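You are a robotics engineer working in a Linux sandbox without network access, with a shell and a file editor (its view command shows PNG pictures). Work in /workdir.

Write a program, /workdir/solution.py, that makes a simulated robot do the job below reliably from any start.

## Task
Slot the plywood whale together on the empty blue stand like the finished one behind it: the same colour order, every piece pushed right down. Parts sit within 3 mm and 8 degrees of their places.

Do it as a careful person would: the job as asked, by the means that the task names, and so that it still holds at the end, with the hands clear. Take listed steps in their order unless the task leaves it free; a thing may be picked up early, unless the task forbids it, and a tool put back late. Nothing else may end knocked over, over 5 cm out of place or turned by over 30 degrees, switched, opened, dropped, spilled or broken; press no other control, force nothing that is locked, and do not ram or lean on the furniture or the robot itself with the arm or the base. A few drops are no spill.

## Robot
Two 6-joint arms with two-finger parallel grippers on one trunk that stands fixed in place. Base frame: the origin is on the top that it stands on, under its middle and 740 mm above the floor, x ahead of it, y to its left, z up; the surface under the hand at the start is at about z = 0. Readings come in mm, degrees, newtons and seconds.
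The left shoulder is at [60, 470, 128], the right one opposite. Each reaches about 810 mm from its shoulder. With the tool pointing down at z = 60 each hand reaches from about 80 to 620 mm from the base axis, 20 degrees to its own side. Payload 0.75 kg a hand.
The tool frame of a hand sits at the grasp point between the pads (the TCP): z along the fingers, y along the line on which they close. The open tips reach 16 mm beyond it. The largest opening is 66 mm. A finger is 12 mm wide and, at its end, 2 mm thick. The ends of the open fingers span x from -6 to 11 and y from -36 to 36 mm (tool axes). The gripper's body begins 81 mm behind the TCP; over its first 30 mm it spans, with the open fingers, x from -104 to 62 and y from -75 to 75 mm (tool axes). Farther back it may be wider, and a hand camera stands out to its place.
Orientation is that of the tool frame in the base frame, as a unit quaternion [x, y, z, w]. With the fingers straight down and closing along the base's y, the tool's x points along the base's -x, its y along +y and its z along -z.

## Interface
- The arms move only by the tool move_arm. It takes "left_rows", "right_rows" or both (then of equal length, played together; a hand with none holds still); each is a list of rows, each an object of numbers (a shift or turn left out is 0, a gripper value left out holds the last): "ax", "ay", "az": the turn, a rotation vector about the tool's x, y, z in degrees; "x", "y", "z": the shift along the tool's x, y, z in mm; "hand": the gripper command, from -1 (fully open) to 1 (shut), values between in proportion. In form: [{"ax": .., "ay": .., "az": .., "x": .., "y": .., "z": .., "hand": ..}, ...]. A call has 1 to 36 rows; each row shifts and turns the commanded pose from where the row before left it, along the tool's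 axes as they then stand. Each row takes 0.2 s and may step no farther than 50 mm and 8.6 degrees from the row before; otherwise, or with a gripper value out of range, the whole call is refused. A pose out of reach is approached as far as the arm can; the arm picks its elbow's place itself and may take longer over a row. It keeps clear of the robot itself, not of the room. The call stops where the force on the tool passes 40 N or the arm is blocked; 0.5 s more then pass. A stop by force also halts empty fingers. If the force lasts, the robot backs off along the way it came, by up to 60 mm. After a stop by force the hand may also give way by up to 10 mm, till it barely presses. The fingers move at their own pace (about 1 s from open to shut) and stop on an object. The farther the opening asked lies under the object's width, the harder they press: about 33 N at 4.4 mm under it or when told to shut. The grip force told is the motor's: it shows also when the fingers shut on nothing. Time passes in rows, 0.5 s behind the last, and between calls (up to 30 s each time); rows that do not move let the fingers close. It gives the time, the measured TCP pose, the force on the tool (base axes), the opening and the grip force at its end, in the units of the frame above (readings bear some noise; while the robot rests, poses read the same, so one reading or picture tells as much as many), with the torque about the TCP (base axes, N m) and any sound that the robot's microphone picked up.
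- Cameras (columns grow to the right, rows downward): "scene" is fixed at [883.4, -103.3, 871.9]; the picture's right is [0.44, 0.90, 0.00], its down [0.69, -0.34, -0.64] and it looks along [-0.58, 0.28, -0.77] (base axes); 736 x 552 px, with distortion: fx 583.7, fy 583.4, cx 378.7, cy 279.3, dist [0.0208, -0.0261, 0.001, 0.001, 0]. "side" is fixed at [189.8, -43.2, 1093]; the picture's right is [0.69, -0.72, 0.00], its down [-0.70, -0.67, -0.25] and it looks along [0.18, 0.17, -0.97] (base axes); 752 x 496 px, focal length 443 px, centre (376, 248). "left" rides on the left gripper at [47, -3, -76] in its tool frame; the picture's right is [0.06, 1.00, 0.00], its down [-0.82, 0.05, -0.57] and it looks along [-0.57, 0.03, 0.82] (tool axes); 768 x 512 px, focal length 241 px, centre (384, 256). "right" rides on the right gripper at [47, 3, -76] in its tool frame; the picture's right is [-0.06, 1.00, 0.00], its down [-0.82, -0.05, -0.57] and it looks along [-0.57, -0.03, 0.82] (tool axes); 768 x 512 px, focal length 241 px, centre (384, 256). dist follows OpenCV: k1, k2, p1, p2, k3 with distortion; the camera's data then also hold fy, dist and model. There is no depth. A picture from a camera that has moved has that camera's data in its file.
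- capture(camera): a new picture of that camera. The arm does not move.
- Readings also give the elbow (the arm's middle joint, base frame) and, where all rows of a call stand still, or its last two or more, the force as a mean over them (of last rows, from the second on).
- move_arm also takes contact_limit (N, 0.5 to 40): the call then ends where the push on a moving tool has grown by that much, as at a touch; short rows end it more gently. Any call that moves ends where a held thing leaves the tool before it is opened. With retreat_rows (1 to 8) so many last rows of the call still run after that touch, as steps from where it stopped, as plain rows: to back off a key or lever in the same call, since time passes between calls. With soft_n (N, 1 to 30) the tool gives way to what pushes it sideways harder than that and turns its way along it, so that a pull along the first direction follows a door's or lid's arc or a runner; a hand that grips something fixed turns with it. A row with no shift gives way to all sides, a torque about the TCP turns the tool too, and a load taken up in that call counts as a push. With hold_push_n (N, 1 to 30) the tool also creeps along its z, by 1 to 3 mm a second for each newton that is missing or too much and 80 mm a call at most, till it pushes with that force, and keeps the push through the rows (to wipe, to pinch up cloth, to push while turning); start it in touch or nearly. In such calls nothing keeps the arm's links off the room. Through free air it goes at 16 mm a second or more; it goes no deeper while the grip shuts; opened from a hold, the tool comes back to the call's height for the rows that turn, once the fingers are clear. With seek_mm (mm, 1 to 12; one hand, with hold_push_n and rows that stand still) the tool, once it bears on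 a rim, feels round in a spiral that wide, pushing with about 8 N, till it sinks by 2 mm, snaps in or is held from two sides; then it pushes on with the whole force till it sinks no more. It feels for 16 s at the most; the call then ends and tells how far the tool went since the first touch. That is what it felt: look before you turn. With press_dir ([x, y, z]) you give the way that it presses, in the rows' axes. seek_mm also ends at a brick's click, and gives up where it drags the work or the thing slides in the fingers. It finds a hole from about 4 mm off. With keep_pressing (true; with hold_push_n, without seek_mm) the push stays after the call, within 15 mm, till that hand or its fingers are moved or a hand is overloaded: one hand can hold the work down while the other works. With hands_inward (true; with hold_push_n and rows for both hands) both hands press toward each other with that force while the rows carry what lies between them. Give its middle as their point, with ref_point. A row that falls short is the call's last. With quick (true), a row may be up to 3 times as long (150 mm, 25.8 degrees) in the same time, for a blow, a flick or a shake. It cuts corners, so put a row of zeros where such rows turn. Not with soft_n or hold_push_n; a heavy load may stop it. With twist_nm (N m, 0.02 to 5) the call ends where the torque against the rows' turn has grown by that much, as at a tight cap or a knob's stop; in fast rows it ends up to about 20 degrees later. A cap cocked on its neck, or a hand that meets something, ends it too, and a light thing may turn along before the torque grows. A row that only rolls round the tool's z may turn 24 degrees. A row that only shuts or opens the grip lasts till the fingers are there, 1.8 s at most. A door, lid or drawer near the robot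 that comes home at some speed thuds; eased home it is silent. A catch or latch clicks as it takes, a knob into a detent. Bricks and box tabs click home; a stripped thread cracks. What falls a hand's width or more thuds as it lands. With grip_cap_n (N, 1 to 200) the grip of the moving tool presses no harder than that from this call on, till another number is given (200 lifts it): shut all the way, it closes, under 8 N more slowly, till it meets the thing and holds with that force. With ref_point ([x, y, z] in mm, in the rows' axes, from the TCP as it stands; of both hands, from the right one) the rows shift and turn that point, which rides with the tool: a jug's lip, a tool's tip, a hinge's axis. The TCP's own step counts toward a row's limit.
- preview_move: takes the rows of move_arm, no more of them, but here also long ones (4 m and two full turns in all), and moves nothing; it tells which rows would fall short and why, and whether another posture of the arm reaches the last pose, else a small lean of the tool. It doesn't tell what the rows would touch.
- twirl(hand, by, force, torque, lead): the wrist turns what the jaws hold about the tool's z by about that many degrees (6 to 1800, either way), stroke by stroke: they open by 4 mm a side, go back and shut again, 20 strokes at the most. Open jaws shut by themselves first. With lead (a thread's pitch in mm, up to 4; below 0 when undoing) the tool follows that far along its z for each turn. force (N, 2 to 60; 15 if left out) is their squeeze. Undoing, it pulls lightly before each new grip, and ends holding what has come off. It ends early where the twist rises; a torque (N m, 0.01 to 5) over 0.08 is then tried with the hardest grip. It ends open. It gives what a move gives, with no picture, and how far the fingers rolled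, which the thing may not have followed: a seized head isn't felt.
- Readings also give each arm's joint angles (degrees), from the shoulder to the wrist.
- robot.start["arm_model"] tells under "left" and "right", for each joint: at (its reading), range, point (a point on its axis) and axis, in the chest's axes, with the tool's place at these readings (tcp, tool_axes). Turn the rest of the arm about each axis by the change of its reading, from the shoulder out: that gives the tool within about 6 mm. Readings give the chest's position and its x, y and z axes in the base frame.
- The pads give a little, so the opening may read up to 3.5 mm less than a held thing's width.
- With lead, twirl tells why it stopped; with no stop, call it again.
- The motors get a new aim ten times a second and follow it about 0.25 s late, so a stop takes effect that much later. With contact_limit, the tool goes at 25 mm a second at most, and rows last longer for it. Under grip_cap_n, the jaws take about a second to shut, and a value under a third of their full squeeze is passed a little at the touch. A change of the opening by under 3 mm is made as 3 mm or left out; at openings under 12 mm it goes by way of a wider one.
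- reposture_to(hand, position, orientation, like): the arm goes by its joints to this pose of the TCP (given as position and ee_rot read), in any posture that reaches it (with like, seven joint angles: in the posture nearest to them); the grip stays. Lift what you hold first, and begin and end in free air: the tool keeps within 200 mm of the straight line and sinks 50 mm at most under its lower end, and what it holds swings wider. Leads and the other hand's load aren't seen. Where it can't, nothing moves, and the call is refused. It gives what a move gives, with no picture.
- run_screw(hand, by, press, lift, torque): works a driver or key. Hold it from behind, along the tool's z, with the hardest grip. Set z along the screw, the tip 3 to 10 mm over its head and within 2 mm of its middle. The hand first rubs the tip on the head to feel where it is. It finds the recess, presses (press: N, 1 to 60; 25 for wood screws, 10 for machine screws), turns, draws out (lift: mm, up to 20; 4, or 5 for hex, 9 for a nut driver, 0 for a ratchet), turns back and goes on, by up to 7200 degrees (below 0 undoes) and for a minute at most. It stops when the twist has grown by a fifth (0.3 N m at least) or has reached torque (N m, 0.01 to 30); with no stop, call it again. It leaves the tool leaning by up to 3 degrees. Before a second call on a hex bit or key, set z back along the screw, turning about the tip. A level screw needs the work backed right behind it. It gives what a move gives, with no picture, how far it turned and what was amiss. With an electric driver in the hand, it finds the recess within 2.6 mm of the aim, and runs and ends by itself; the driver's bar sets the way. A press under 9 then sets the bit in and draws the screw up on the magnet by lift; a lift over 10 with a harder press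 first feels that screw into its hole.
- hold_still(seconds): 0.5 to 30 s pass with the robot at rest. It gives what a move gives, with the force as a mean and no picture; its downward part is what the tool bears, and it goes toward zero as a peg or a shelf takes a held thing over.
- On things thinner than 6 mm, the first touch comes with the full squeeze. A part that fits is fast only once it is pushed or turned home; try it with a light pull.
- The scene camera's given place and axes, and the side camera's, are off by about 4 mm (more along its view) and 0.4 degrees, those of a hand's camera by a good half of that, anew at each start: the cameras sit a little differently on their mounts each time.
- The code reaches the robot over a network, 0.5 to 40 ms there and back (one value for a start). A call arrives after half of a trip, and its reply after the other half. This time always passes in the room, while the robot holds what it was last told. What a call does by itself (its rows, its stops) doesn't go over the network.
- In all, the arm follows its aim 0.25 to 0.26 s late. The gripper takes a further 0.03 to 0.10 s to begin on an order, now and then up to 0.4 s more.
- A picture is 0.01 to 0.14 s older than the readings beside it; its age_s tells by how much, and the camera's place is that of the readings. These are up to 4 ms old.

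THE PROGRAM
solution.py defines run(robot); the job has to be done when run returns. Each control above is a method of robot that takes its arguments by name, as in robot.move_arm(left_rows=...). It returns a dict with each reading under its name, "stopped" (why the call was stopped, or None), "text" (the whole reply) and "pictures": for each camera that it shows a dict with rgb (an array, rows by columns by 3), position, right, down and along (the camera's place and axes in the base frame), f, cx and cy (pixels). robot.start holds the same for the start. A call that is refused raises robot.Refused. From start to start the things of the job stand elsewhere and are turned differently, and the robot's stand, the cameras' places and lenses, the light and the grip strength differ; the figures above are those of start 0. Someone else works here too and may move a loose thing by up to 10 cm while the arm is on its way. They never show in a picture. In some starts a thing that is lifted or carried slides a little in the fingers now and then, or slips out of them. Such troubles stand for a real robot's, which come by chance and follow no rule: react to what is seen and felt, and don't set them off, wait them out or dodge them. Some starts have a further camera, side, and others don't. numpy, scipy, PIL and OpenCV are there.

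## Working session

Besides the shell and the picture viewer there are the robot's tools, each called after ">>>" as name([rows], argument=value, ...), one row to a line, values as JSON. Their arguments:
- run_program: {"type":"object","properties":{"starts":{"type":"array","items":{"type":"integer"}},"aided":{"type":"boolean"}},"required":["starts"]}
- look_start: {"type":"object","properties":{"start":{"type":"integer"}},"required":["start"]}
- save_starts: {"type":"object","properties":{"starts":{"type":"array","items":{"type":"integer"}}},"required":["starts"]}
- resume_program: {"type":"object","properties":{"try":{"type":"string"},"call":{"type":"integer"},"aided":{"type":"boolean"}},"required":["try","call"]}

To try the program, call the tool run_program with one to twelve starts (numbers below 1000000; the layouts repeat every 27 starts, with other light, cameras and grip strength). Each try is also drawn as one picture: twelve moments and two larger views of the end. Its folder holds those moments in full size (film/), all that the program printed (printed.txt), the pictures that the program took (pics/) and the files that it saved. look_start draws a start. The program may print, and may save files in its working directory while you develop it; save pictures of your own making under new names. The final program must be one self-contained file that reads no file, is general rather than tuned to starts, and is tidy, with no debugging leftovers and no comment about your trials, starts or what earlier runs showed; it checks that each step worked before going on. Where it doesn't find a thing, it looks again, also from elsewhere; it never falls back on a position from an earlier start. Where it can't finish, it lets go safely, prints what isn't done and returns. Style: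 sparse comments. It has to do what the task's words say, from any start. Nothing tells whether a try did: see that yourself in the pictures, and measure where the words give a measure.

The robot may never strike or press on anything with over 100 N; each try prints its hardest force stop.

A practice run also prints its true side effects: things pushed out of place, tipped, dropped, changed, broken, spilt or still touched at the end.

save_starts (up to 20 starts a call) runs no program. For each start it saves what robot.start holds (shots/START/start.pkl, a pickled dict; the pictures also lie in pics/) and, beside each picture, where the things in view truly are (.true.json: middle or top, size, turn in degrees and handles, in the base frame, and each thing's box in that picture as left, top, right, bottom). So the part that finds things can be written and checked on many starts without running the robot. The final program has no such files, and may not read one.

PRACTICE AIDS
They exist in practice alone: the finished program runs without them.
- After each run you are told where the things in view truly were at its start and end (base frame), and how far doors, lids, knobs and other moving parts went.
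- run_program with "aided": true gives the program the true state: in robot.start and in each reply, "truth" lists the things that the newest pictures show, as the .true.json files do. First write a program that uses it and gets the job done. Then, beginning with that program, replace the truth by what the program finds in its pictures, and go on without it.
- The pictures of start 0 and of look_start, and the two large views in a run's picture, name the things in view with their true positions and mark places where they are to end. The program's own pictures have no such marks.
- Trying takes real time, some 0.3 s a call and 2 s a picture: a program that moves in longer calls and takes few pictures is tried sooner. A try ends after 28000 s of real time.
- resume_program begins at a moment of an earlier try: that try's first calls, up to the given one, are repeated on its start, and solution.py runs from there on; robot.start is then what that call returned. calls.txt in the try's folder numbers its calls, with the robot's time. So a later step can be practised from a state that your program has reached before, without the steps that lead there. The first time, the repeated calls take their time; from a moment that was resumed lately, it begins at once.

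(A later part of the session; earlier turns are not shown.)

```bash
cd /workdir; cat src/d_vision.py
```

```text
# ---------------------------------------------------------------- what is where

class Thing:
    """A frame that rides on its parent, with a shape and a colour if it can be seen."""

    def __init__(self, name, parent=None, pose=np.eye(4), shape=None, colour=""):
        self.name, self.parent, self.pose, self.shape, self.colour = name, parent, pose, shape, colour

    def world(self):
        return self.pose if self.parent is None else self.parent.world() @ self.pose

    def rides_on(self, other):
        return self is other or (self.parent is not None and self.parent.rides_on(other))

    def nudge(self, move):
        self.pose = self.pose @ from_vec(move)

    def lever(self):
        return np.eye(6)


def carry_over(T):
    """Turns a small move of the frame T into the same move of the frame that T is given in."""
    R, M = T[:3, :3], np.zeros((6, 6))
    M[:3, :3], M[3:, 3:], M[:3, 3:] = R, R, np.radians(np.cross(T[:3, 3], R.T).T)
    return M


class Belief:
    """How far off the things may be: one covariance over six numbers (mm, degrees) for each."""

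    def __init__(self):
        self.things, self.cov = [], np.zeros((0, 0))

    def span(self, thing):
        if thing not in self.things:
            self.things.append(thing)
            self.cov = np.pad(self.cov, (0, 6))
        first = 6 * self.things.index(thing)
        return slice(first, first + 6)

    def loosen(self, thing, give, about=np.eye(4)):
        k, root = self.span(thing), carry_over(about) * give
        self.cov[k, k] += root @ root.T

    def put(self, thing, parent, pose, give, about=np.eye(4)):
        k = self.span(thing)
        self.cov[k], self.cov[:, k], thing.parent, thing.pose = 0, 0, parent, pose
        self.loosen(thing, give, about)

    def slopes(self, thing, reference):
        """How each of the numbers moves the thing, in its own axes, against the reference."""
        back, A = inv(thing.world()), np.zeros((6, len(self.cov)))
        for node in self.things:
            sign = thing.rides_on(node) - (reference is not None and reference.rides_on(node))
            if sign:
                A[:, self.span(node)] = sign * carry_over(back @ node.world()) @ node.lever()
        return A

    def spread(self, thing, reference=None):
        A = self.slopes(thing, reference)
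        return np.sqrt(np.diag(A @ self.cov @ A.T).clip(0))

    def remember(self):
        return [(t, dict(vars(t))) for t in self.things], self.cov.copy()

    def recall(self, memory):
        for thing, state in memory[0]:
            vars(thing).update(state)
        self.things, self.cov = [thing for thing, _ in memory[0]], memory[1].copy()


# ---------------------------------------------------------------- seeing

# hue, its spread, least and most saturation, after balancing on the table's colour
COLOURS = {"red": (0, 9, 0.5, 1), "orange": (22, 8, 0.7, 1), "yellow": (46, 9, 0.66, 1), "green": (112, 26, 0.35, 1),
           "teal": (174, 23, 0.22, 1), "blue": (221, 14, 0.36, 1), "purple": (280, 25, 0.28, 1),
           "wood": (26, 8, 0.35, 0.7), "table": (48, 9, 0.33, 0.6), "white": (0, 999, 0, 0.3)}
TABLE_RGB = np.array([1.0, 0.88, 0.535])


def step(x, width):
    return np.clip(0.5 + x / width, 0, 1)


def likeness(rgb, colour):
    """How well balanced pixels (0 to 1) fit a colour's name, from 0 to 1."""
    if colour == "rib":
        return np.max([likeness(rgb, each) for each in RIB_SIZES], axis=0)
    hsv = cv2.cvtColor(np.ascontiguousarray(rgb, np.float32).reshape(-1, 1, 3), cv2.COLOR_RGB2HSV).reshape(rgb.shape)
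    hue, sat, value = np.moveaxis(hsv, -1, 0)
    mid, spread, low, high = COLOURS[colour]
    off = abs((hue - mid + 180) % 360 - 180)
    return (step(spread * 1.2 - off, spread * 0.8) * step(sat - low + (low == 0), 0.12) * step(high - sat + (high == 1), 0.1)
            * step(value - (0.28 if colour == "white" else 0.06), 0.06))


def in_shade(rgb, colour):
    """In the shade, lit only by the yellow table, the cool colours turn grey."""
    value = rgb.max(-1)
    return 0.6 * step(0.22 - value, 0.06) * step(rgb[..., 2] / (value + 1e-3) - 0.65, 0.15) * (COLOURS.get(colour, [0])[0] > 150)


def table_balance(rgb):
    """Channel gains that give the table its usual colour."""
    rgb, gains = rgb[::4, ::4].astype(np.float32) / 255, np.ones(3)
    hue, sat, value = np.moveaxis(cv2.cvtColor(rgb, cv2.COLOR_RGB2HSV), -1, 0)
    table = (hue > 33) & (hue < 65) & (sat > 0.28) & (sat < 0.68) & (value > 0.2) & (value < 0.95)
    if table.mean() > 0.03:
        gains = TABLE_RGB / np.median(rgb[table] / rgb[table].sum(1, keepdims=True), axis=0)
    return np.clip(gains / gains.mean(), 0.8, 1.25)


def camera_pose(picture):
    R = np.array([picture["right"], picture["down"], picture["along"]], float).T
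    return frame(picture["position"], Rotation.from_matrix(R).as_matrix())


def sample(image, px):
    flat = np.clip(px, -1e4, 1e4).reshape(-1, 2).astype(np.float32)
    count = len(flat)
    flat = np.vstack([flat, np.zeros((1024 - count % 1024, 2), np.float32)]).reshape(-1, 1024, 2)
    out = cv2.remap(image, flat, None, cv2.INTER_LINEAR, borderMode=cv2.BORDER_REPLICATE)
    return out.reshape((-1,) + image.shape[2:])[:count].reshape(px.shape[:-1] + image.shape[2:])


class Eye:
    """What a camera can see past the robot, which is given as balls."""

    def __init__(self, picture, camera, balls):
        self.camera, self.dist = camera, picture.get("dist")
        self.size = np.array(picture["rgb"].shape[1::-1])
        self.f = np.array([picture["f"], picture.get("fy", picture["f"])])
        self.centre = np.array([picture["cx"], picture["cy"]]) - 0.5
        self.cover = np.full(self.size[::-1], 5000, np.float32)
        centres, radii = apply(inv(camera.world()), balls[:, :3]), balls[:, 3:] + 1.5
        away = np.linalg.norm(centres, axis=1, keepdims=True)
        u = unit(np.cross(centres, [0.01, 1, 0]))
        v, angle = np.cross(unit(centres), u), np.radians(np.arange(0, 360, 30))[:, None, None]
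        rings = self.pixels(centres + radii * 1.04 * (u * np.cos(angle) + v * np.sin(angle))).clip(-3000, 3000).astype(np.int32)
        for k in np.argsort(-away[:, 0]):
            if centres[k, 2] > radii[k, 0]:
                cv2.fillConvexPoly(self.cover, rings[:, k].copy(), float(away[k, 0] - radii[k, 0] / 2))

    def pixels(self, local):
        xy = local[..., :2] / np.maximum(local[..., 2:], 1.0)
        if self.dist is not None:
            k1, k2, p1, p2, k3 = self.dist
            r2 = np.minimum((xy ** 2).sum(-1, keepdims=True), 1.5)
            xy = (xy * (1 + r2 * (k1 + r2 * (k2 + r2 * k3))) + 2 * xy * (xy @ [p2, p1])[..., None] + r2 * [p2, p1])
        return xy * self.f + self.centre

    def open_at(self, px, away):
        return ((px > 2) & (px < self.size - 3)).all(-1) & (sample(self.cover, px) > away)

    def project(self, points):
        """The points' pixels, and whether they are in the picture and in front of the robot."""
        local = apply(inv(self.camera.world()), points)
        px = self.pixels(local)
        return px, (local[..., 2] > 15) & self.open_at(px, np.linalg.norm(local, axis=-1))

    def first_hits(self, points, things):
        """For the rays through the points: how far along them each thing is met."""
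        eye = self.camera.world()[:3, 3]
        rays, hits = unit(points - eye), np.full((len(things), len(points)), np.inf)
        for k, thing in enumerate(things):
            T = thing.world()
            if (np.linalg.norm(np.cross(rays, apply(T, thing.shape.middle) - eye), axis=1) < thing.shape.radius).any():
                hits[k] = thing.shape.hit(apply(inv(T), eye), apply(inv(T), points))
        return hits

    def outline(self, thing, scene):
        """The thing's visible silhouette: its own points, their pixels, the normals, the colours behind."""
        camera = self.camera.world()
        T = inv(camera) @ thing.world()
        own, normals = thing.shape.contour(inv(T)[:3, 3])
        local, normals = apply(T, own), normals @ T[:3, :3].T
        px, across, away = self.pixels(local), unit(normals[:, :2]), np.linalg.norm(local, axis=1)
        keep = np.flatnonzero((local[:, 2] > 15) & self.open_at(px + 3 * across, away) & self.open_at(px - 2 * across, away))
        keep = keep[np.unique(np.c_[px[keep] // 2.5, across[keep] > 0.01], axis=0, return_index=True)[1]]
        own, local, normals, px, across, away = (a[keep] for a in (own, local, normals, px, across, away))
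        width = 1.5 * local[:, 2:] / self.f[0]
        spots = np.vstack([local + normals * np.maximum(0.7, width), local - normals * width])
        beyond, within = np.hsplit(self.first_hits(apply(camera, spots), scene), 2)
        others = np.array([t is not thing for t in scene])
        clear = (np.minimum(beyond.min(0), within[others].min(0, initial=np.inf)) > 1 - 2 / away) & np.isinf(beyond[~others][0])
        behind = np.where(np.isfinite(beyond.min(0)), np.array([t.colour for t in scene])[beyond.argmin(0)], "")
        return own[clear], px[clear], across[clear], behind[clear]

    def slopes(self, thing, own, across):
        """The pixels of the thing's points, and how far they go along their normals as it moves."""
        T = inv(self.camera.world()) @ thing.world()
        local = apply(T, own)
        slope = across * self.f / local[:, 2:]
        slope = np.c_[slope, -(slope * local[:, :2]).sum(1) / local[:, 2]] @ T[:3, :3]
        return self.pixels(local), np.c_[slope, np.radians(np.cross(own, slope))]


class View(Eye):
    """One picture."""

    def __init__(self, picture, camera, balls, balance):
        super().__init__(picture, camera, balls)
        self.rgb = cv2.GaussianBlur(picture["rgb"].astype(np.float32) * (balance / 255).astype(np.float32), (0, 0), 0.5)
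        self.maps = {}

    def like(self, colour, blur=0.0):
        if (colour, blur) not in self.maps:
            self.maps[colour, blur] = (cv2.GaussianBlur(self.like(colour), (0, 0), blur) if blur
                                       else likeness(self.rgb, colour).astype(np.float32))
        return self.maps[colour, blur]

    def unexplained(self, colour, known):
        """The likeness to a colour, but for where known things of that colour are."""
        free, back = np.ones(self.size[::-1], np.uint8), inv(self.camera.world())
        for thing in known:
            if thing.colour == colour or {thing.colour, colour} & {"rib"}:
                faces = [apply(back @ thing.world(), thing.shape.in_space(thing.shape.poly, w)) for w in np.linspace(-1, 1, 3) * thing.shape.half]
                for face in faces:
                    if face[:, 2].min() > 15:
                        px = self.pixels(face).round().astype(np.int32)
                        cv2.polylines(cv2.fillPoly(free, [px], 0), [px], True, 0, 3)
        return self.like(colour) * free

    def showing(self, thing, scene, colour):
        """How much like the colour each visible spot of the thing is."""
        points = apply(thing.world(), thing.shape.within)
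        px, clear = self.project(points)
        clear &= self.first_hits(points, [t for t in scene if t is not thing]).min(0, initial=np.inf) > 1
        return sample(self.like(colour), px[clear])

    def find_edges(self, px, across, colour, behind, reach):
        """How far along each normal the thing's colour ends, and how plain that edge is."""
        offsets = np.arange(-reach - 4, reach + 4.01, 0.5)
        spots = px[:, None] + across[:, None] * offsets[:, None]
        side = across[:, None, ::-1] * [1, -1]
        profile = sum(sample(self.rgb, spots + k * side) for k in (-0.8, 0, 0.8)) / 3
        mine = ndimage.uniform_filter1d(np.maximum(likeness(profile, colour), in_shade(profile, colour)), 3, axis=1)
        tone = np.log(profile + 0.06)
        change = tone[:, 4:] - tone[:, :-4]
        change = np.linalg.norm(change - 0.6 * change.mean(-1, keepdims=True), axis=-1)
        k = np.arange(8, len(offsets) - 8)
        strength = change[:, k - 2]
        peak = (strength >= change[:, k - 3]) & (strength > change[:, k - 1]) & (strength > 0.05)
        alike = (behind == colour)[:, None] | (colour == "white")
        score = (peak * np.minimum(strength / 0.2, 1) * (1 + 0.3 * np.minimum(strength, 1)) * mine[:, k - 4]
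                 * (1 - np.where(alike, 0.5, 0.9) * mine[:, k + 4]))
        best = k[(score * np.exp(-0.5 * (offsets[k] / reach) ** 2)).argmax(1)]
        rows = np.arange(len(px))
        window = profile[rows[:, None], best[:, None] + np.arange(-4, 5)]
        contrast = window[:, 0] - window[:, -1]
        share = ((window - window[:, -1:]) * contrast[:, None]).sum(-1) / ((contrast ** 2).sum(-1)[:, None] + 1e-6)
        fine = 0.5 * (np.clip(share, -0.2, 1.2).sum(1) - 4.5)
        return offsets[best] + np.clip(fine, -1, 1), np.minimum(score[rows, best - 8], 1)

    def swing(self, seen, scene, degrees):
        """The turn of the camera, up to so many degrees, that best lays the things on their colours."""
        marks = []
        for thing in seen:
            _, px, across, behind = self.outline(thing, scene)
            k = np.flatnonzero(behind != thing.colour)[::2]
            spots = np.vstack([px[k] - 2 * across[k], px[k] + 3 * across[k]])
            marks.append((thing.colour, 100 * np.c_[(spots - self.centre) / self.f, np.ones(len(spots))]))
        best = np.zeros(3)
        for spans, counts, blur in (((1, 1, 0.5), (13, 13, 3), degrees * 0.4), ((0.25, 0.25, 0.3), (7, 7, 5), 1.0)):
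            axes = [np.linspace(-degrees, degrees, n) * span for span, n in zip(spans, counts)]
            turns = best + np.stack(np.meshgrid(*axes), -1).reshape(-1, 3)
            R, score = Rotation.from_rotvec(turns, degrees=True).as_matrix(), -((turns / degrees) ** 2).sum(1)
            for colour, rays in marks:
                inside, outside = np.hsplit(sample(self.like(colour, blur), self.pixels(rays @ R)), 2)
                score += (inside - outside).sum(1)
            best = turns[score.argmax()]
        return np.r_[0, 0, 0, best]


class Fit:
    """Corrects the belief, cameras and arms included, till the silhouettes lie on the pictures' edges."""

    def __init__(self, belief, views, seen, scene, coarse=()):
        self.belief, self.prior, self.moved = belief, belief.cov, np.zeros(len(belief.cov))
        for view in coarse:
            A = belief.slopes(view.camera, seen[0])
            cov = A @ self.prior @ A.T
            swing = view.swing(seen, scene, float(np.clip(3 * np.sqrt(cov.diagonal()[3:].max()) + 2, 3, 11)))
            self.move_to(self.moved + self.prior @ A.T @ np.linalg.solve(cov + 0.01 * np.eye(6), swing))
        widest = np.inf
        for cap in (13, 8, 5, 3, 2):
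            if cap < widest or cap == 2:
                widest = self.match(views, seen, scene, cap)
                for share in (2, 3, 4):
                    self.improve(share)
        self.surprise = self.moved @ np.linalg.solve(self.prior + 1e-6 * np.eye(len(self.prior)), self.moved)

    def move_to(self, moved):
        for thing, move in zip(self.belief.things, (moved - self.moved).reshape(-1, 6)):
            if move.any():
                thing.nudge(move)
        self.moved = moved

    def match(self, views, seen, scene, cap):
        self.marks = []
        for view, thing in itertools.product(views, seen):
            own, px, across, behind = view.outline(thing, scene)
            if len(own) > 5:
                J = view.slopes(thing, own, across)[1] @ self.belief.slopes(thing, view.camera)
                reach = min(cap, max(2, round(3 * np.sqrt(((J @ self.prior) * J).sum(1).mean()))))
                offset, plain = view.find_edges(px, across, thing.colour, behind, reach)
                self.marks.append((view, thing, own, px + across * offset[:, None], across, plain, reach))
        return max((mark[-1] for mark in self.marks), default=0)

    def improve(self, share):
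        count = len(self.moved)
        normal, pull = np.zeros((count, count)), np.zeros(count)
        for view, thing, own, found, across, plain, reach in self.marks:
            px, J = view.slopes(thing, own, across)
            miss, scale = ((found - px) * across).sum(1), max(reach / share, 0.6)
            weight = plain * (plain > 0.15) / (1 + (miss / scale) ** 2) ** 2 / max(1, scale) / (0.4 + len(own) / 80)
            if thing.colour == "wood":
                weight /= 10
            A = self.belief.slopes(thing, view.camera)
            normal += A.T @ (J.T @ (J * weight[:, None])) @ A
            pull += A.T @ (J.T @ (miss * weight))
        cov = np.linalg.solve(np.eye(count) + self.prior @ normal, self.prior)
        self.belief.cov = (cov + cov.T) / 2
        self.move_to(self.belief.cov @ (pull + normal @ self.moved))

    def support(self, *things, view=None):
        """The share of the things' silhouette points that lie on an edge, and how many points there are."""
        good = total = 0
        for v, thing, own, found, across, plain, _ in self.marks:
            if thing in things and view in (None, v):
                miss = ((found - v.slopes(thing, own, across)[0]) * across).sum(1)
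                good, total = good + ((abs(miss) < 1.2) & (plain > 0.15)).sum(), total + len(own)
        return good / max(total, 1), total


class Hunt:
    """Tells how well things would cover their colours, where the known things don't explain these."""

    def __init__(self, views, known):
        self.views, self.known, self.maps = views, known, {}

    def evidence(self, colour, points, inside):
        total, count = 0, 0
        for view in self.views:
            if (view, colour) not in self.maps:
                own = view.unexplained(colour, self.known)
                self.maps[view, colour] = (-own, own - view.like("table"))
            px, clear = view.project(points)
            total, count = total + sample(self.maps[view, colour][inside], px) * clear, count + clear
        return (total / np.maximum(count, 1)).astype(np.float32)

    def sweep(self, group, plane, reach, degrees, pitch):
        """The best score, and the move that gives it, as the group slides and turns in the plane's x and y."""
        size = sum(thing.shape.radius for thing in group)
        marks = [(thing.colour, inside, thing.shape.radius / size / len(points), apply(inv(plane) @ thing.world(), points))
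                 for thing in group for inside, points in enumerate((thing.shape.around, thing.shape.within)) if inside or thing.colour != "rib"]
        points = np.vstack([mark[3] for mark in marks])
        kinds = [(colour, inside, weight, round(z / pitch / 2) * pitch * 2) for colour, inside, weight, spots in marks for z in spots[:, 2]]
        radius = np.linalg.norm(points[:, :2], axis=1).max()
        pad, (nx, ny) = int(radius / pitch) + 1, (np.array(reach) // pitch).astype(int)
        grid = np.moveaxis(np.mgrid[-nx - pad:nx + pad + 1, -ny - pad:ny + pad + 1, :1], 0, -1)[:, :, 0] * pitch
        layers = {(colour, inside, z): self.evidence(colour, apply(plane, grid + [0, 0, z]), inside)
                  for colour, inside, z in {(colour, inside, z) for colour, inside, _, z in kinds}}
        best = (-np.inf, None)
        for angle in np.linspace(-degrees, degrees, 2 * int(np.radians(degrees) * radius / pitch / 2) + 3):
            cells = np.round(apply(turn("z", angle), points)[:, :2] / pitch).astype(int) + pad
            score = np.zeros((2 * nx + 1, 2 * ny + 1), np.float32)
            for (i, j), (colour, inside, weight, z) in zip(cells, kinds):
                score += np.float32(weight) * layers[colour, inside, z][i:i + 2 * nx + 1, j:j + 2 * ny + 1]
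            i, j = np.unravel_index(score.argmax(), score.shape)
            if score[i, j] > best[0]:
                best = (score[i, j], plane @ on_table((i - nx) * pitch, (j - ny) * pitch, angle) @ inv(plane))
        return best
```

```bash
cd /workdir; cat src/e_arm.py src/f_plan.py
```

```text
# ---------------------------------------------------------------- arms

JOINT_LOW = np.array([-170, -95, 24, -168, 16, -168.0])
JOINT_HIGH = np.array([170, 66, 165, 168, 120, 168.0])
UPPER_ARM, FOREARM, HAND = np.array([60, 0, 300.0]), 300.0, 199.7
PAD = np.array([5.0, 0, 7.0])
WIDE, EMPTY = 66.0, 2.0
# along the tool's z: a finger's back and front, and how far its outside stands from the gap
FINGER = np.array([(-70, -21, 21, 28), (-55, -29, 30, 28), (-40, -25, 28, 26), (-20, -15, 18, 18), (0, -6, 14, 9), (16, 0, 11, 2)], float)
PALM = np.array([(x, y, -96, 20) for x in (-16, 6) for y in np.linspace(-60, 60, 7)]
                + [(x, y, z, 19) for x in (-103, -82, -60) for y in (-10, 10) for z in (-105, -126)]
                + [(52, y, -84, 14) for y in (-12, 12)] + [(36, 0, -100, 20)] + [(0, 0, z, 42) for z in (-135, -170, -205)], float)


def spin(axis, degrees):
    """Rotation matrices about y (1) or z (2) for an array of angles."""
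    c, s = np.cos(np.radians(degrees)), np.sin(np.radians(degrees))
    R = np.zeros(np.shape(degrees) + (3, 3))
    i, j = (axis + 1) % 3, (axis + 2) % 3
    R[..., axis, axis], R[..., i, i], R[..., j, j], R[..., i, j], R[..., j, i] = 1, c, c, -s, s
    return R


def hand_balls(gap):
    """Balls (centre and radius, tool frame) that fill the hand."""
    balls = []
    for z in (14, 9, 4, -2, -8, -15, -22, -30, -39, -49, -60, -72):
        back, front, out = (np.interp(z, FINGER[:, 0], FINGER[:, k]) for k in (1, 2, 3))
        inner = (16 - z) * 0.12
        r = max((out - inner) / 2, 1.5)
        count = int(np.ceil((front - back - 2 * r) / max(r, 4))) + 1
        balls += [(x, s * (gap / 2 + out - r), z, r) for x in np.linspace(back + r, front - r, count) for s in (-1, 1)]
    return np.vstack([balls, PALM])


class Chain(Thing):
    """An arm's tool frame on its base. Joints: waist, shoulder, elbow, forearm roll, wrist pitch, wrist roll."""

    def __init__(self, shoulder):
        super().__init__("arm", Thing("shoulder", pose=shift(*shoulder)))
        self.sign, self.q, self.offsets = -np.sign(shoulder[1]), np.zeros(6), np.zeros(6)
        self.known = (None, None)

    def world(self):
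        key = self.q.tobytes() + self.offsets.tobytes() + self.parent.pose.tobytes()
        if key != self.known[0]:
            self.known = (key, self.tool(self.q))
        return self.known[1]

    def nudge(self, move):
        self.offsets = self.offsets + move

    def lever(self):
        return self.jacobian(self.q)

    def links(self, q):
        """The axis of each joint, a point on it, and the tool's frame."""
        q, base = q + self.offsets, self.parent.pose
        waist = base[:3, :3] @ spin(2, self.sign * q[..., 0])
        upper = waist @ spin(1, q[..., 1])
        fore = upper @ spin(1, q[..., 2])
        wrist = fore @ spin(2, self.sign * q[..., 3]) @ spin(1, q[..., 4])
        elbow = base[:3, 3] + upper @ UPPER_ARM
        centre = elbow + fore[..., 2] * FOREARM
        T = np.zeros(q.shape[:-1] + (4, 4))
        T[..., :3, :3], T[..., :3, 3], T[..., 3, 3] = wrist @ spin(2, self.sign * q[..., 5]), centre + wrist[..., 2] * HAND, 1
        axes = [self.sign * waist[..., 2], upper[..., 1], upper[..., 1], self.sign * fore[..., 2], wrist[..., 1], self.sign * wrist[..., 2]]
        shoulder = np.broadcast_to(base[:3, 3], elbow.shape)
        return np.stack(axes, -2), np.stack([shoulder, shoulder, elbow, centre, centre, centre], -2), T

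    def tool(self, q):
        return self.links(q)[2]

    def joints(self, T):
        """The joints for tool frames, with nan beyond reach."""
        T = inv(self.parent.pose) @ T
        w = T[..., :3, 3] - T[..., :3, 2] * HAND
        d, upper = np.linalg.norm(w, axis=-1), np.linalg.norm(UPPER_ARM)
        crook = np.arctan2(UPPER_ARM[0], UPPER_ARM[2])
        with np.errstate(invalid="ignore"):
            elbow = np.degrees(np.arccos((d * d - upper ** 2 - FOREARM ** 2) / (2 * upper * FOREARM)) + crook)
            lift = np.degrees(np.arccos(w[..., 2] / d) - np.arccos((d * d + upper ** 2 - FOREARM ** 2) / (2 * d * upper)) - crook)
        waist = np.degrees(np.arctan2(w[..., 1], w[..., 0]))
        R = np.swapaxes(spin(2, waist) @ spin(1, lift + elbow), -1, -2) @ T[..., :3, :3]
        roll, pitch, twist = np.degrees([np.arctan2(R[..., 1, 2], R[..., 0, 2]), np.arccos(R[..., 2, 2].clip(-1, 1)),
                                         np.arctan2(R[..., 2, 1], -R[..., 2, 0])])
        return np.stack([self.sign * waist, lift, elbow, self.sign * roll, pitch, self.sign * twist], -1) - self.offsets

    def weight(self, q):
        """The torque (N m) that the arm's weight puts on each joint."""
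        axes, points, T = self.links(q)
        shoulder, elbow, wrist = (points[..., k:k + 1, :] for k in (1, 2, 3))
        loads = [(7.8, 0.3 * shoulder + 0.7 * elbow, 2), (7.2, 0.45 * elbow + 0.55 * wrist, 4),
                 (8.8, (T @ [-15, 0, -115, 1])[..., None, :3], 6)]
        return sum((np.cross(at - points, [0, 0, -newtons / 1000]) * axes).sum(-1) * (np.arange(6) < borne_by)
                   for newtons, at, borne_by in loads)

    def jacobian(self, q):
        """The tool's shift (mm) and turn (degrees) in its own axes for a degree of each joint."""
        axes, points, T = self.links(q)
        return np.hstack([np.radians(np.cross(axes, T[:3, 3] - points)) @ T[:3, :3], axes @ T[:3, :3]]).T

    def balls(self, q, hand):
        """Centres and radii of balls that fill the arm and the given hand."""
        _, points, T = self.links(q)
        shoulder, elbow, wrist = points[..., 1:2, :], points[..., 2:3, :], points[..., 3:4, :]
        t = np.linspace(0, 0.86, 7)[:, None]
        centres = [shoulder + (elbow - shoulder) * (t[4:] + 0.1), elbow + (wrist - elbow) * t,
                   hand[:, :3] @ np.swapaxes(T[..., :3, :3], -1, -2) + T[..., None, :3, 3]]
        return np.concatenate(centres, -2), np.r_[[70] * 3, 55, 48, [42] * 5, hand[:, 3]]


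def joint_room(q):
    """Degrees to the nearest joint limit; negative beyond it."""
    return np.nan_to_num(np.minimum(q - JOINT_LOW, JOINT_HIGH - q), nan=-99).min(-1)


def fixtures(chains):
    """Balls that fill the mast and the arms' bases."""
    balls = [(0, 0, 15, 55), (0, 0, 60, 44)] + [(-0.31 * (z - 70), 0, z, 27) for z in range(100, 900, 30)]
    for chain in chains:
        x, y, _ = chain.parent.pose[:3, 3]
        balls += [(x, y, 45, 74), (x, y, 115, 62), (x - 135, y, 20, 68)]
        balls += [(x + 88 * np.cos(a), y + 88 * np.sin(a), 5, 22) for a in np.radians(range(0, 360, 20))]
    return np.array(balls, float)


class Room:
    """What an arm has to keep away from."""

    def __init__(self, things, balls, floor, walls):
        self.solids = [(t.shape, inv(t.world() @ t.shape.place)) for t in things]
        self.balls, self.floor, self.walls = balls, floor, walls

    def clearance(self, centres, radii, far=60.0):
        """The least gap in each posture, up to far."""
        shape = centres.shape[:-1]
        points, radii = centres.reshape(-1, 3), np.broadcast_to(radii, shape).ravel()
        gap = np.minimum(np.min([points[:, 2] - self.floor, points[:, 0] - self.walls[0], self.walls[1] - points[:, 0]], axis=0) - radii, far)
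        low = np.flatnonzero(points[:, 2] - radii < 420)
        for solid, back in self.solids:
            p = apply(back, points[low])
            near = np.maximum(np.maximum(solid.low - p[:, :2], p[:, :2] - solid.high).max(1), abs(p[:, 2]) - solid.half) - radii[low] < gap[low]
            k = low[near]
            gap[k] = np.minimum(gap[k], solid.distance(apply(solid.place, p[near])) - radii[k])
        for part in np.array_split(np.arange(len(points)), len(points) // 4000 + 1):
            p = points[part]
            reach = self.balls[:, 3:] + radii.max() + far
            balls = self.balls[((self.balls[:, :3] > p.min(0) - reach) & (self.balls[:, :3] < p.max(0) + reach)).all(1)]
            if len(balls):
                gap[part] = np.minimum(gap[part], (cdist(p, balls[:, :3]) - balls[:, 3]).min(1) - radii[part])
        return gap.reshape(shape).min(-1)


def densify(chain, way, mm, degrees):
    """Points along straight joint moves, no farther apart than this at the tool."""
    out = [way[0]]
    for a, b in zip(way, way[1:]):
        T = chain.tool(np.linspace(a, b, 9))
        length = np.linalg.norm(np.diff(T[:, :3, 3], axis=0), axis=1).max() * 8
        angle = Rotation.from_matrix(np.swapaxes(T[:-1, :3, :3], 1, 2) @ T[1:, :3, :3]).magnitude().max() * 8
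        count = int(max(length / mm, np.degrees(angle) / degrees, abs(b - a).max() / degrees / 1.3)) + 1
        out += list(np.linspace(a, b, count + 1)[1:])
    return np.array(out)


def find_way(chain, hand, room, start, goal, margin, rng):
    """Joint waypoints that keep the margin, which may taper to what the two ends have."""
    def gaps(q):
        return room.clearance(*chain.balls(q, hand), far=margin + 1)

    ends = np.array([start, goal])
    end_gaps, end_points = gaps(ends), chain.tool(ends)[:, :3, 3]
    weights = np.array([1, 1, 1, 0.5, 0.5, 0.35])

    def free(a, b):
        q = densify(chain, [a, b], 12, 4)
        away = cdist(chain.tool(q)[:, :3, 3], end_points) + 2 * cdist(q * weights, ends * weights)
        need = np.minimum(margin, (end_gaps - 2 + 0.12 * away).min(1))
        return all((gaps(q[k::4]) >= need[k::4]).all() for k in (2, 0, 1, 3) if k < len(q))

    if free(start, goal):
        return [start, goal]
    trees = [[[start]], [[goal]]]
    for count in range(700):
        own, other = trees[count % 2], trees[1 - count % 2]
        branch = own[rng.integers(len(own))]
        T = chain.tool(branch[-1])
        if count < 120 or rng.random() < 0.5:
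            q = chain.joints(shift(*rng.normal((0, 0, 70), 45)) @ T @ shift(z=-rng.uniform(0, 70)))
        else:
            q = branch[-1] + rng.normal(0, 20, 6) / weights
        if rng.random() < 0.4:
            q = q + (ends[1 - count % 2] - q) * rng.uniform(0, 0.6, 6)
        if joint_room(q) < 0 or gaps(q) < margin or not free(branch[-1], q):
            continue
        own.append(branch + [q])
        for twig in sorted(other, key=lambda w: np.linalg.norm((w[-1] - q) * weights) + 15 * len(w))[:3]:
            if free(q, twig[-1]):
                way = own[-1] + twig[::-1]
                way = way[::-1] if count % 2 else way
                for k in range(len(way) - 2, 0, -1):
                    if free(way[k - 1], way[k + 1]):
                        del way[k]
                return way
    return None


class Stuck(Exception):
    """A step that didn't work."""


def reading(state, name):
    return frame(state[name + "_position"], Rotation.from_quat(state[name + "_ee_rot"]).as_matrix())


class Arm:
    """Moves one arm. Its aim is set off from the wanted joints by their sag and friction."""
    SAG = np.array([0, 0.13, 0.12, 0.5, 0.35, 0])
    FRICTION, FRICTION_BY_LOAD = np.array([0.12, 0.22, 0.25, 0.18, 0.17, 0.2]), np.array([0, 0.075, 0.05, 0, 0, 0])
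    PLAY = np.array([0.3, 0.3, 0.3, 0.1, 0.1, 0.1])

    def __init__(self, name, robot, belief):
        self.name, self.robot, self.belief, start = name, robot, belief, robot.start
        shoulder = np.round(np.add(start["chest position"], start["arm_model"][name]["point"][1]))
        self.told, self.chain = Chain(shoulder), Chain(shoulder)
        self.hand = Thing(name + " hand", self.chain)
        self.camera = Thing(name, self.hand, inv(reading(start, name)) @ camera_pose(start["pictures"][name]))
        belief.loosen(self.chain.parent, (4, 4, 2, 0.5, 0.5, 0.5))
        belief.loosen(self.chain, (0.8, 0.8, 1, 2.2, 2, 2))
        belief.loosen(self.camera, (1.8, 1.8, 2.2, 0.2, 0.2, 0.2))
        self.other, self.load, self.friction = None, None, self.FRICTION.copy()
        self.doubt = np.tile(np.diag([0.0, 0.01]), (6, 1, 1))
        self.read(start)
        self.guess_aim()

    def read(self, state):
        self.q = self.chain.q = self.told.joints(reading(state, self.name))
        self.gap = state[self.name + "_finger_gap"]

    def guess_aim(self):
        self.aim = self.q - self.SAG * self.told.weight(self.q)
        self.doubt[:, 0, 0] += 0.2

    def pose(self):
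        return self.hand.world()

    def bulk(self):
        """Balls that fill the hand and its load, in the tool's frame."""
        if self.load is None:
            return hand_balls(self.gap)
        return np.vstack([hand_balls(self.gap), self.load.shape.balls(self.load.pose)])

    def balls(self, q=None, hand=None):
        return np.column_stack(self.chain.balls(self.q if q is None else q, self.bulk() if hand is None else hand))

    def send(self, rows):
        for first in range(0, len(rows), 36):
            state = self.robot.move_arm(**{self.name + "_rows": rows[first:first + 36]})
            self.read(state)
            self.other.read(state)
            self.belief.put(self.hand, self.chain, np.eye(4), self.PLAY)
            self.belief.loosen(self.other.hand, self.PLAY / 4)
            if state["stopped"]:
                self.guess_aim()
                raise Stuck(f"the {self.name} arm was stopped: {state['stopped']}")
        if self.load is not None and self.gap < EMPTY:
            raise Stuck(f"the {self.load.name} slipped out of the {self.name} hand")

    def follow(self, path, free=True):
        """Goes through the joint positions, one to a row, then eases off so that the joints don't creep."""
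        start = self.q
        way = np.clip(np.diff(np.vstack([start, path]), axis=0) * len(path) / 0.08, -1, 1)
        load = self.told.weight(path)
        rests = path - self.SAG * load
        aims = rests + way * (self.friction + self.FRICTION_BY_LOAD * abs(load))
        T = self.told.tool(densify(self.told, np.vstack([self.aim, aims, aims[-1], aims[-1], rests[-1]]), 45, 8))
        self.aim = rests[-1]
        self.send([dict(zip(("x", "y", "z", "ax", "ay", "az"), to_vec(inv(a) @ b).tolist())) for a, b in zip(T, T[1:])])
        self.doubt += np.diag([1, 0.04]) * (0.002 + (0.003 * np.linalg.norm(path[-1] - start)) ** 2)
        if free:
            self.learn(path[-1] - self.q, way[-1])

    def learn(self, miss, way):
        """Shares what each joint missed by between a wrong aim and its friction."""
        slopes = np.c_[np.ones(6), way] * (abs(way) > 0.9)[:, None]
        shared = (self.doubt @ slopes[..., None])[..., 0]
        gain = shared / ((slopes * shared).sum(1, keepdims=True) + 0.15 ** 2)
        self.doubt -= gain[:, :, None] * shared[:, None]
        miss = miss.clip(-1, 1)
        self.aim = self.aim - gain[:, 0] * miss
        self.friction = np.clip(self.friction + gain[:, 1] * miss, self.FRICTION - 0.2, self.FRICTION + 0.35)

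    def travel(self, way):
        path = densify(self.chain, way, 3, 0.6)
        done, picks = 0, []
        for _ in path:
            done += min(int(min(done + 3, len(path) - done) ** 0.65), 10)
            if done >= len(path) - 1:
                break
            picks.append(done)
        self.follow(path[picks + [-1]])

    def line(self, goal, pace=6.0, free=True):
        start = self.pose()
        move = to_vec(inv(start) @ goal)
        count = int(max(np.linalg.norm(move[:3]), 3 * np.linalg.norm(move[3:])) / pace) + 1
        shares = np.r_[np.arange(1, count), count - 0.35, count] / count
        path = self.chain.joints(np.array([start @ from_vec(move * share) for share in shares]))
        if joint_room(path).min() < -3:
            raise Stuck(f"the {self.name} arm can't reach")
        self.follow(path, free)

    def settle(self, goal, spots, within, tries=4):
        """Corrects till these spots of the tool's frame are near where the goal has them; height counts less."""
        for _ in range(tries):
            miss = (apply(self.pose(), spots) - apply(goal, spots)) * [1, 1, 0.4]
            if np.linalg.norm(miss, axis=-1).max() < within:
                return
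            self.line(goal)

    def relax(self):
        self.follow(self.q[None], free=False)

    def grip(self, gap):
        self.send([{"hand": float(np.clip(1 - gap / 33, -1, 1))}])

    def open_to(self, gap):
        if abs(self.gap - gap) > 3:
            self.grip(gap)


# ---------------------------------------------------------------- grasps and postures

Grasp = namedtuple("Grasp", "price frame width")
BACK_OFF = shift(z=-36)


def opening(width):
    return min(width + 16, WIDE)


def pinch(spot, tilt):
    """The tool's frame on a plate's faces: pads at the spot, leaning by tilt, the camera on the side of x."""
    return shift(spot[0], 0, spot[1]) @ turn("y", 180 + tilt) @ turn("z", 180) @ shift(*-PAD)


def piece_grasps(shape):
    """Pinches near the top of a piece."""
    spots, grasps = shape.inner_points(1.0, 3), []
    for tilt, off_middle in itertools.product(range(-30, 91, 10), (1, 0)):
        s, c = np.sin(np.radians(tilt)), np.cos(np.radians(tilt))
        pad = spots[:, None] + np.array([(8, -4.5), (8, 4.5), (0, -6), (0, 6), (-11, 0)]) @ [[-s, -c], [c, -s]]
        depth, side = shape.outside(pad), pad[:, :4, 0] * np.sign(tilt + 1)
        cost = ((depth[:, :4] + 1).clip(0).sum(1) + 0.3 * abs(depth[:, 4] - 2) + 0.1 * abs(spots[:, 0]) - 0.12 * spots[:, 1]
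                + 3 * off_middle * (8 - side.min(1)).clip(0))
        spot = spots[cost.argmin()]
        price = ((tilt - 35) / 30) ** 2 + abs(spot[0]) / 15
        grasps += [Grasp(price, turn("z", flip) @ pinch(spot, tilt), PLY) for flip in (0, 180)]
    return grasps


def body_grasps():
    """Pinches on the teeth between the body's slots."""
    grasps = []
    for (x, *_, near), (beyond, _, far, _) in zip(SLOTS[:6], SLOTS[1:7]):
        spot = (x + beyond) / 2, (near + far) / 2 - 12
        for tilt, flip in itertools.product(range(-60, 61, 10), (0, 180)):
            price = ((tilt - 10) / 25) ** 2 + ((spot[0] - 5) / 35) ** 2
            grasps.append(Grasp(price, shift(spot[0]) @ turn("z", flip) @ pinch((0, spot[1]), tilt), PLY))
    return grasps


def edge_grasps(x, z, width):
    """Grasps by the fingertips across a plate that lies flat."""
    return [Grasp(6 + abs(tilt) / 10, shift(x, 0, z) @ turn("x", side + tilt) @ turn("z", roll) @ shift(-5.5, 0, -13.8 - abs(tilt) / 12), width)
            for side in (90, -90) for roll in (90, -90) for tilt in (0, -15, 15)]


def strain(arm, poses, gap, room, least):
    """A cost for going through the poses with fingers this wide; inf where it can't."""
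    q = arm.chain.joints(np.array(poses))
    slack = joint_room(q).min()
    if slack < least:
        return np.inf
    clear = room.clearance(*arm.chain.balls(q, hand_balls(gap)), far=8).min()
    return np.inf if clear < least else (max(0, 16 - slack) / 8) ** 2 + ((8 - clear) / 4) ** 2


def hands_apart(held, wanted):
    """The least gap between the two hands of a handover."""
    a, b = hand_balls(opening(held.width)), hand_balls(opening(wanted.width))
    return (cdist(apply(held.frame, a[:, :3]), apply(wanted.frame, b[:, :3])) - a[:, 3:] - b[:, 3]).min()


def meeting_place(giver, held, taker, wanted, room, rng):
    """A pose of the part in the air at which both arms can hold it; None if there is none."""
    count = 3000
    T = np.tile(np.eye(4), (count, 1, 1))
    lean = rng.normal(0, (0, 25, 18), (count, 3)) + rng.uniform(-180, 180, (count, 1)) * [1, 0, 0]
    lean[:, 1:] *= 1 if held.width == PLY else 3
    T[:, :3, :3] = Rotation.from_euler("ZYX", lean, degrees=True).as_matrix()
    T[:, :3, 3] = rng.uniform((130, -90, 250), (400, 90, 380), (count, 3)) - T[:, :3, :3] @ held.frame[:3, 3]
    q = [arm.chain.joints(T @ grasp.frame @ move) for arm, grasp in ((giver, held), (taker, wanted)) for move in (np.eye(4), BACK_OFF)]
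    slack = np.min([joint_room(each) for each in q], axis=0)
    cost = -np.minimum(slack, 25) + 0.15 * np.linalg.norm(lean[:, 1:], axis=1) + 0.03 * (abs(q[0][:, 3:]) + abs(q[2][:, 3:])).sum(1)
    for k in [k for k in np.argsort(cost) if slack[k] > 4][:25]:
        one, other = giver.balls(q[0][k], PALM), taker.balls(q[2][k], PALM)
        links = len(one) - len(PALM)
        gaps = cdist(one[:, :3], other[:, :3]) - one[:, 3:] - other[:, 3]
        if min(gaps[:links].min(), gaps[:, :links].min()) > 25 and min(room.clearance(b[:, :3], b[:, 3]) for b in (one, other)) > 45:
            return T[k]
    return None


def viewpoints(arm, points, rng, count, distances, heights):
    """Joints and camera frames from which the arm's camera has one of the points in front of its fingers."""
    around = np.c_[rng.uniform(-180, 180, count), 90 + rng.uniform(*heights, count), 180 + rng.normal(0, 25, count)]
    T = np.tile(np.eye(4), (count, 1, 1))
    T[:, :3, :3] = Rotation.from_euler("ZYZ", around, degrees=True).as_matrix()
    T[:, :3, 3] = rng.choice(np.atleast_2d(points), count) - T[:, :3, 2] * rng.uniform(*distances, (count, 1))
    T[:, :3, :3] = T[:, :3, :3] @ spin(1, rng.uniform(4, 34, count))
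    T = T @ shift(*-arm.camera.pose[:3, 3])
    q = arm.chain.joints(T)
    good = joint_room(q) > 3
    return q[good], T[good] @ arm.camera.pose
```

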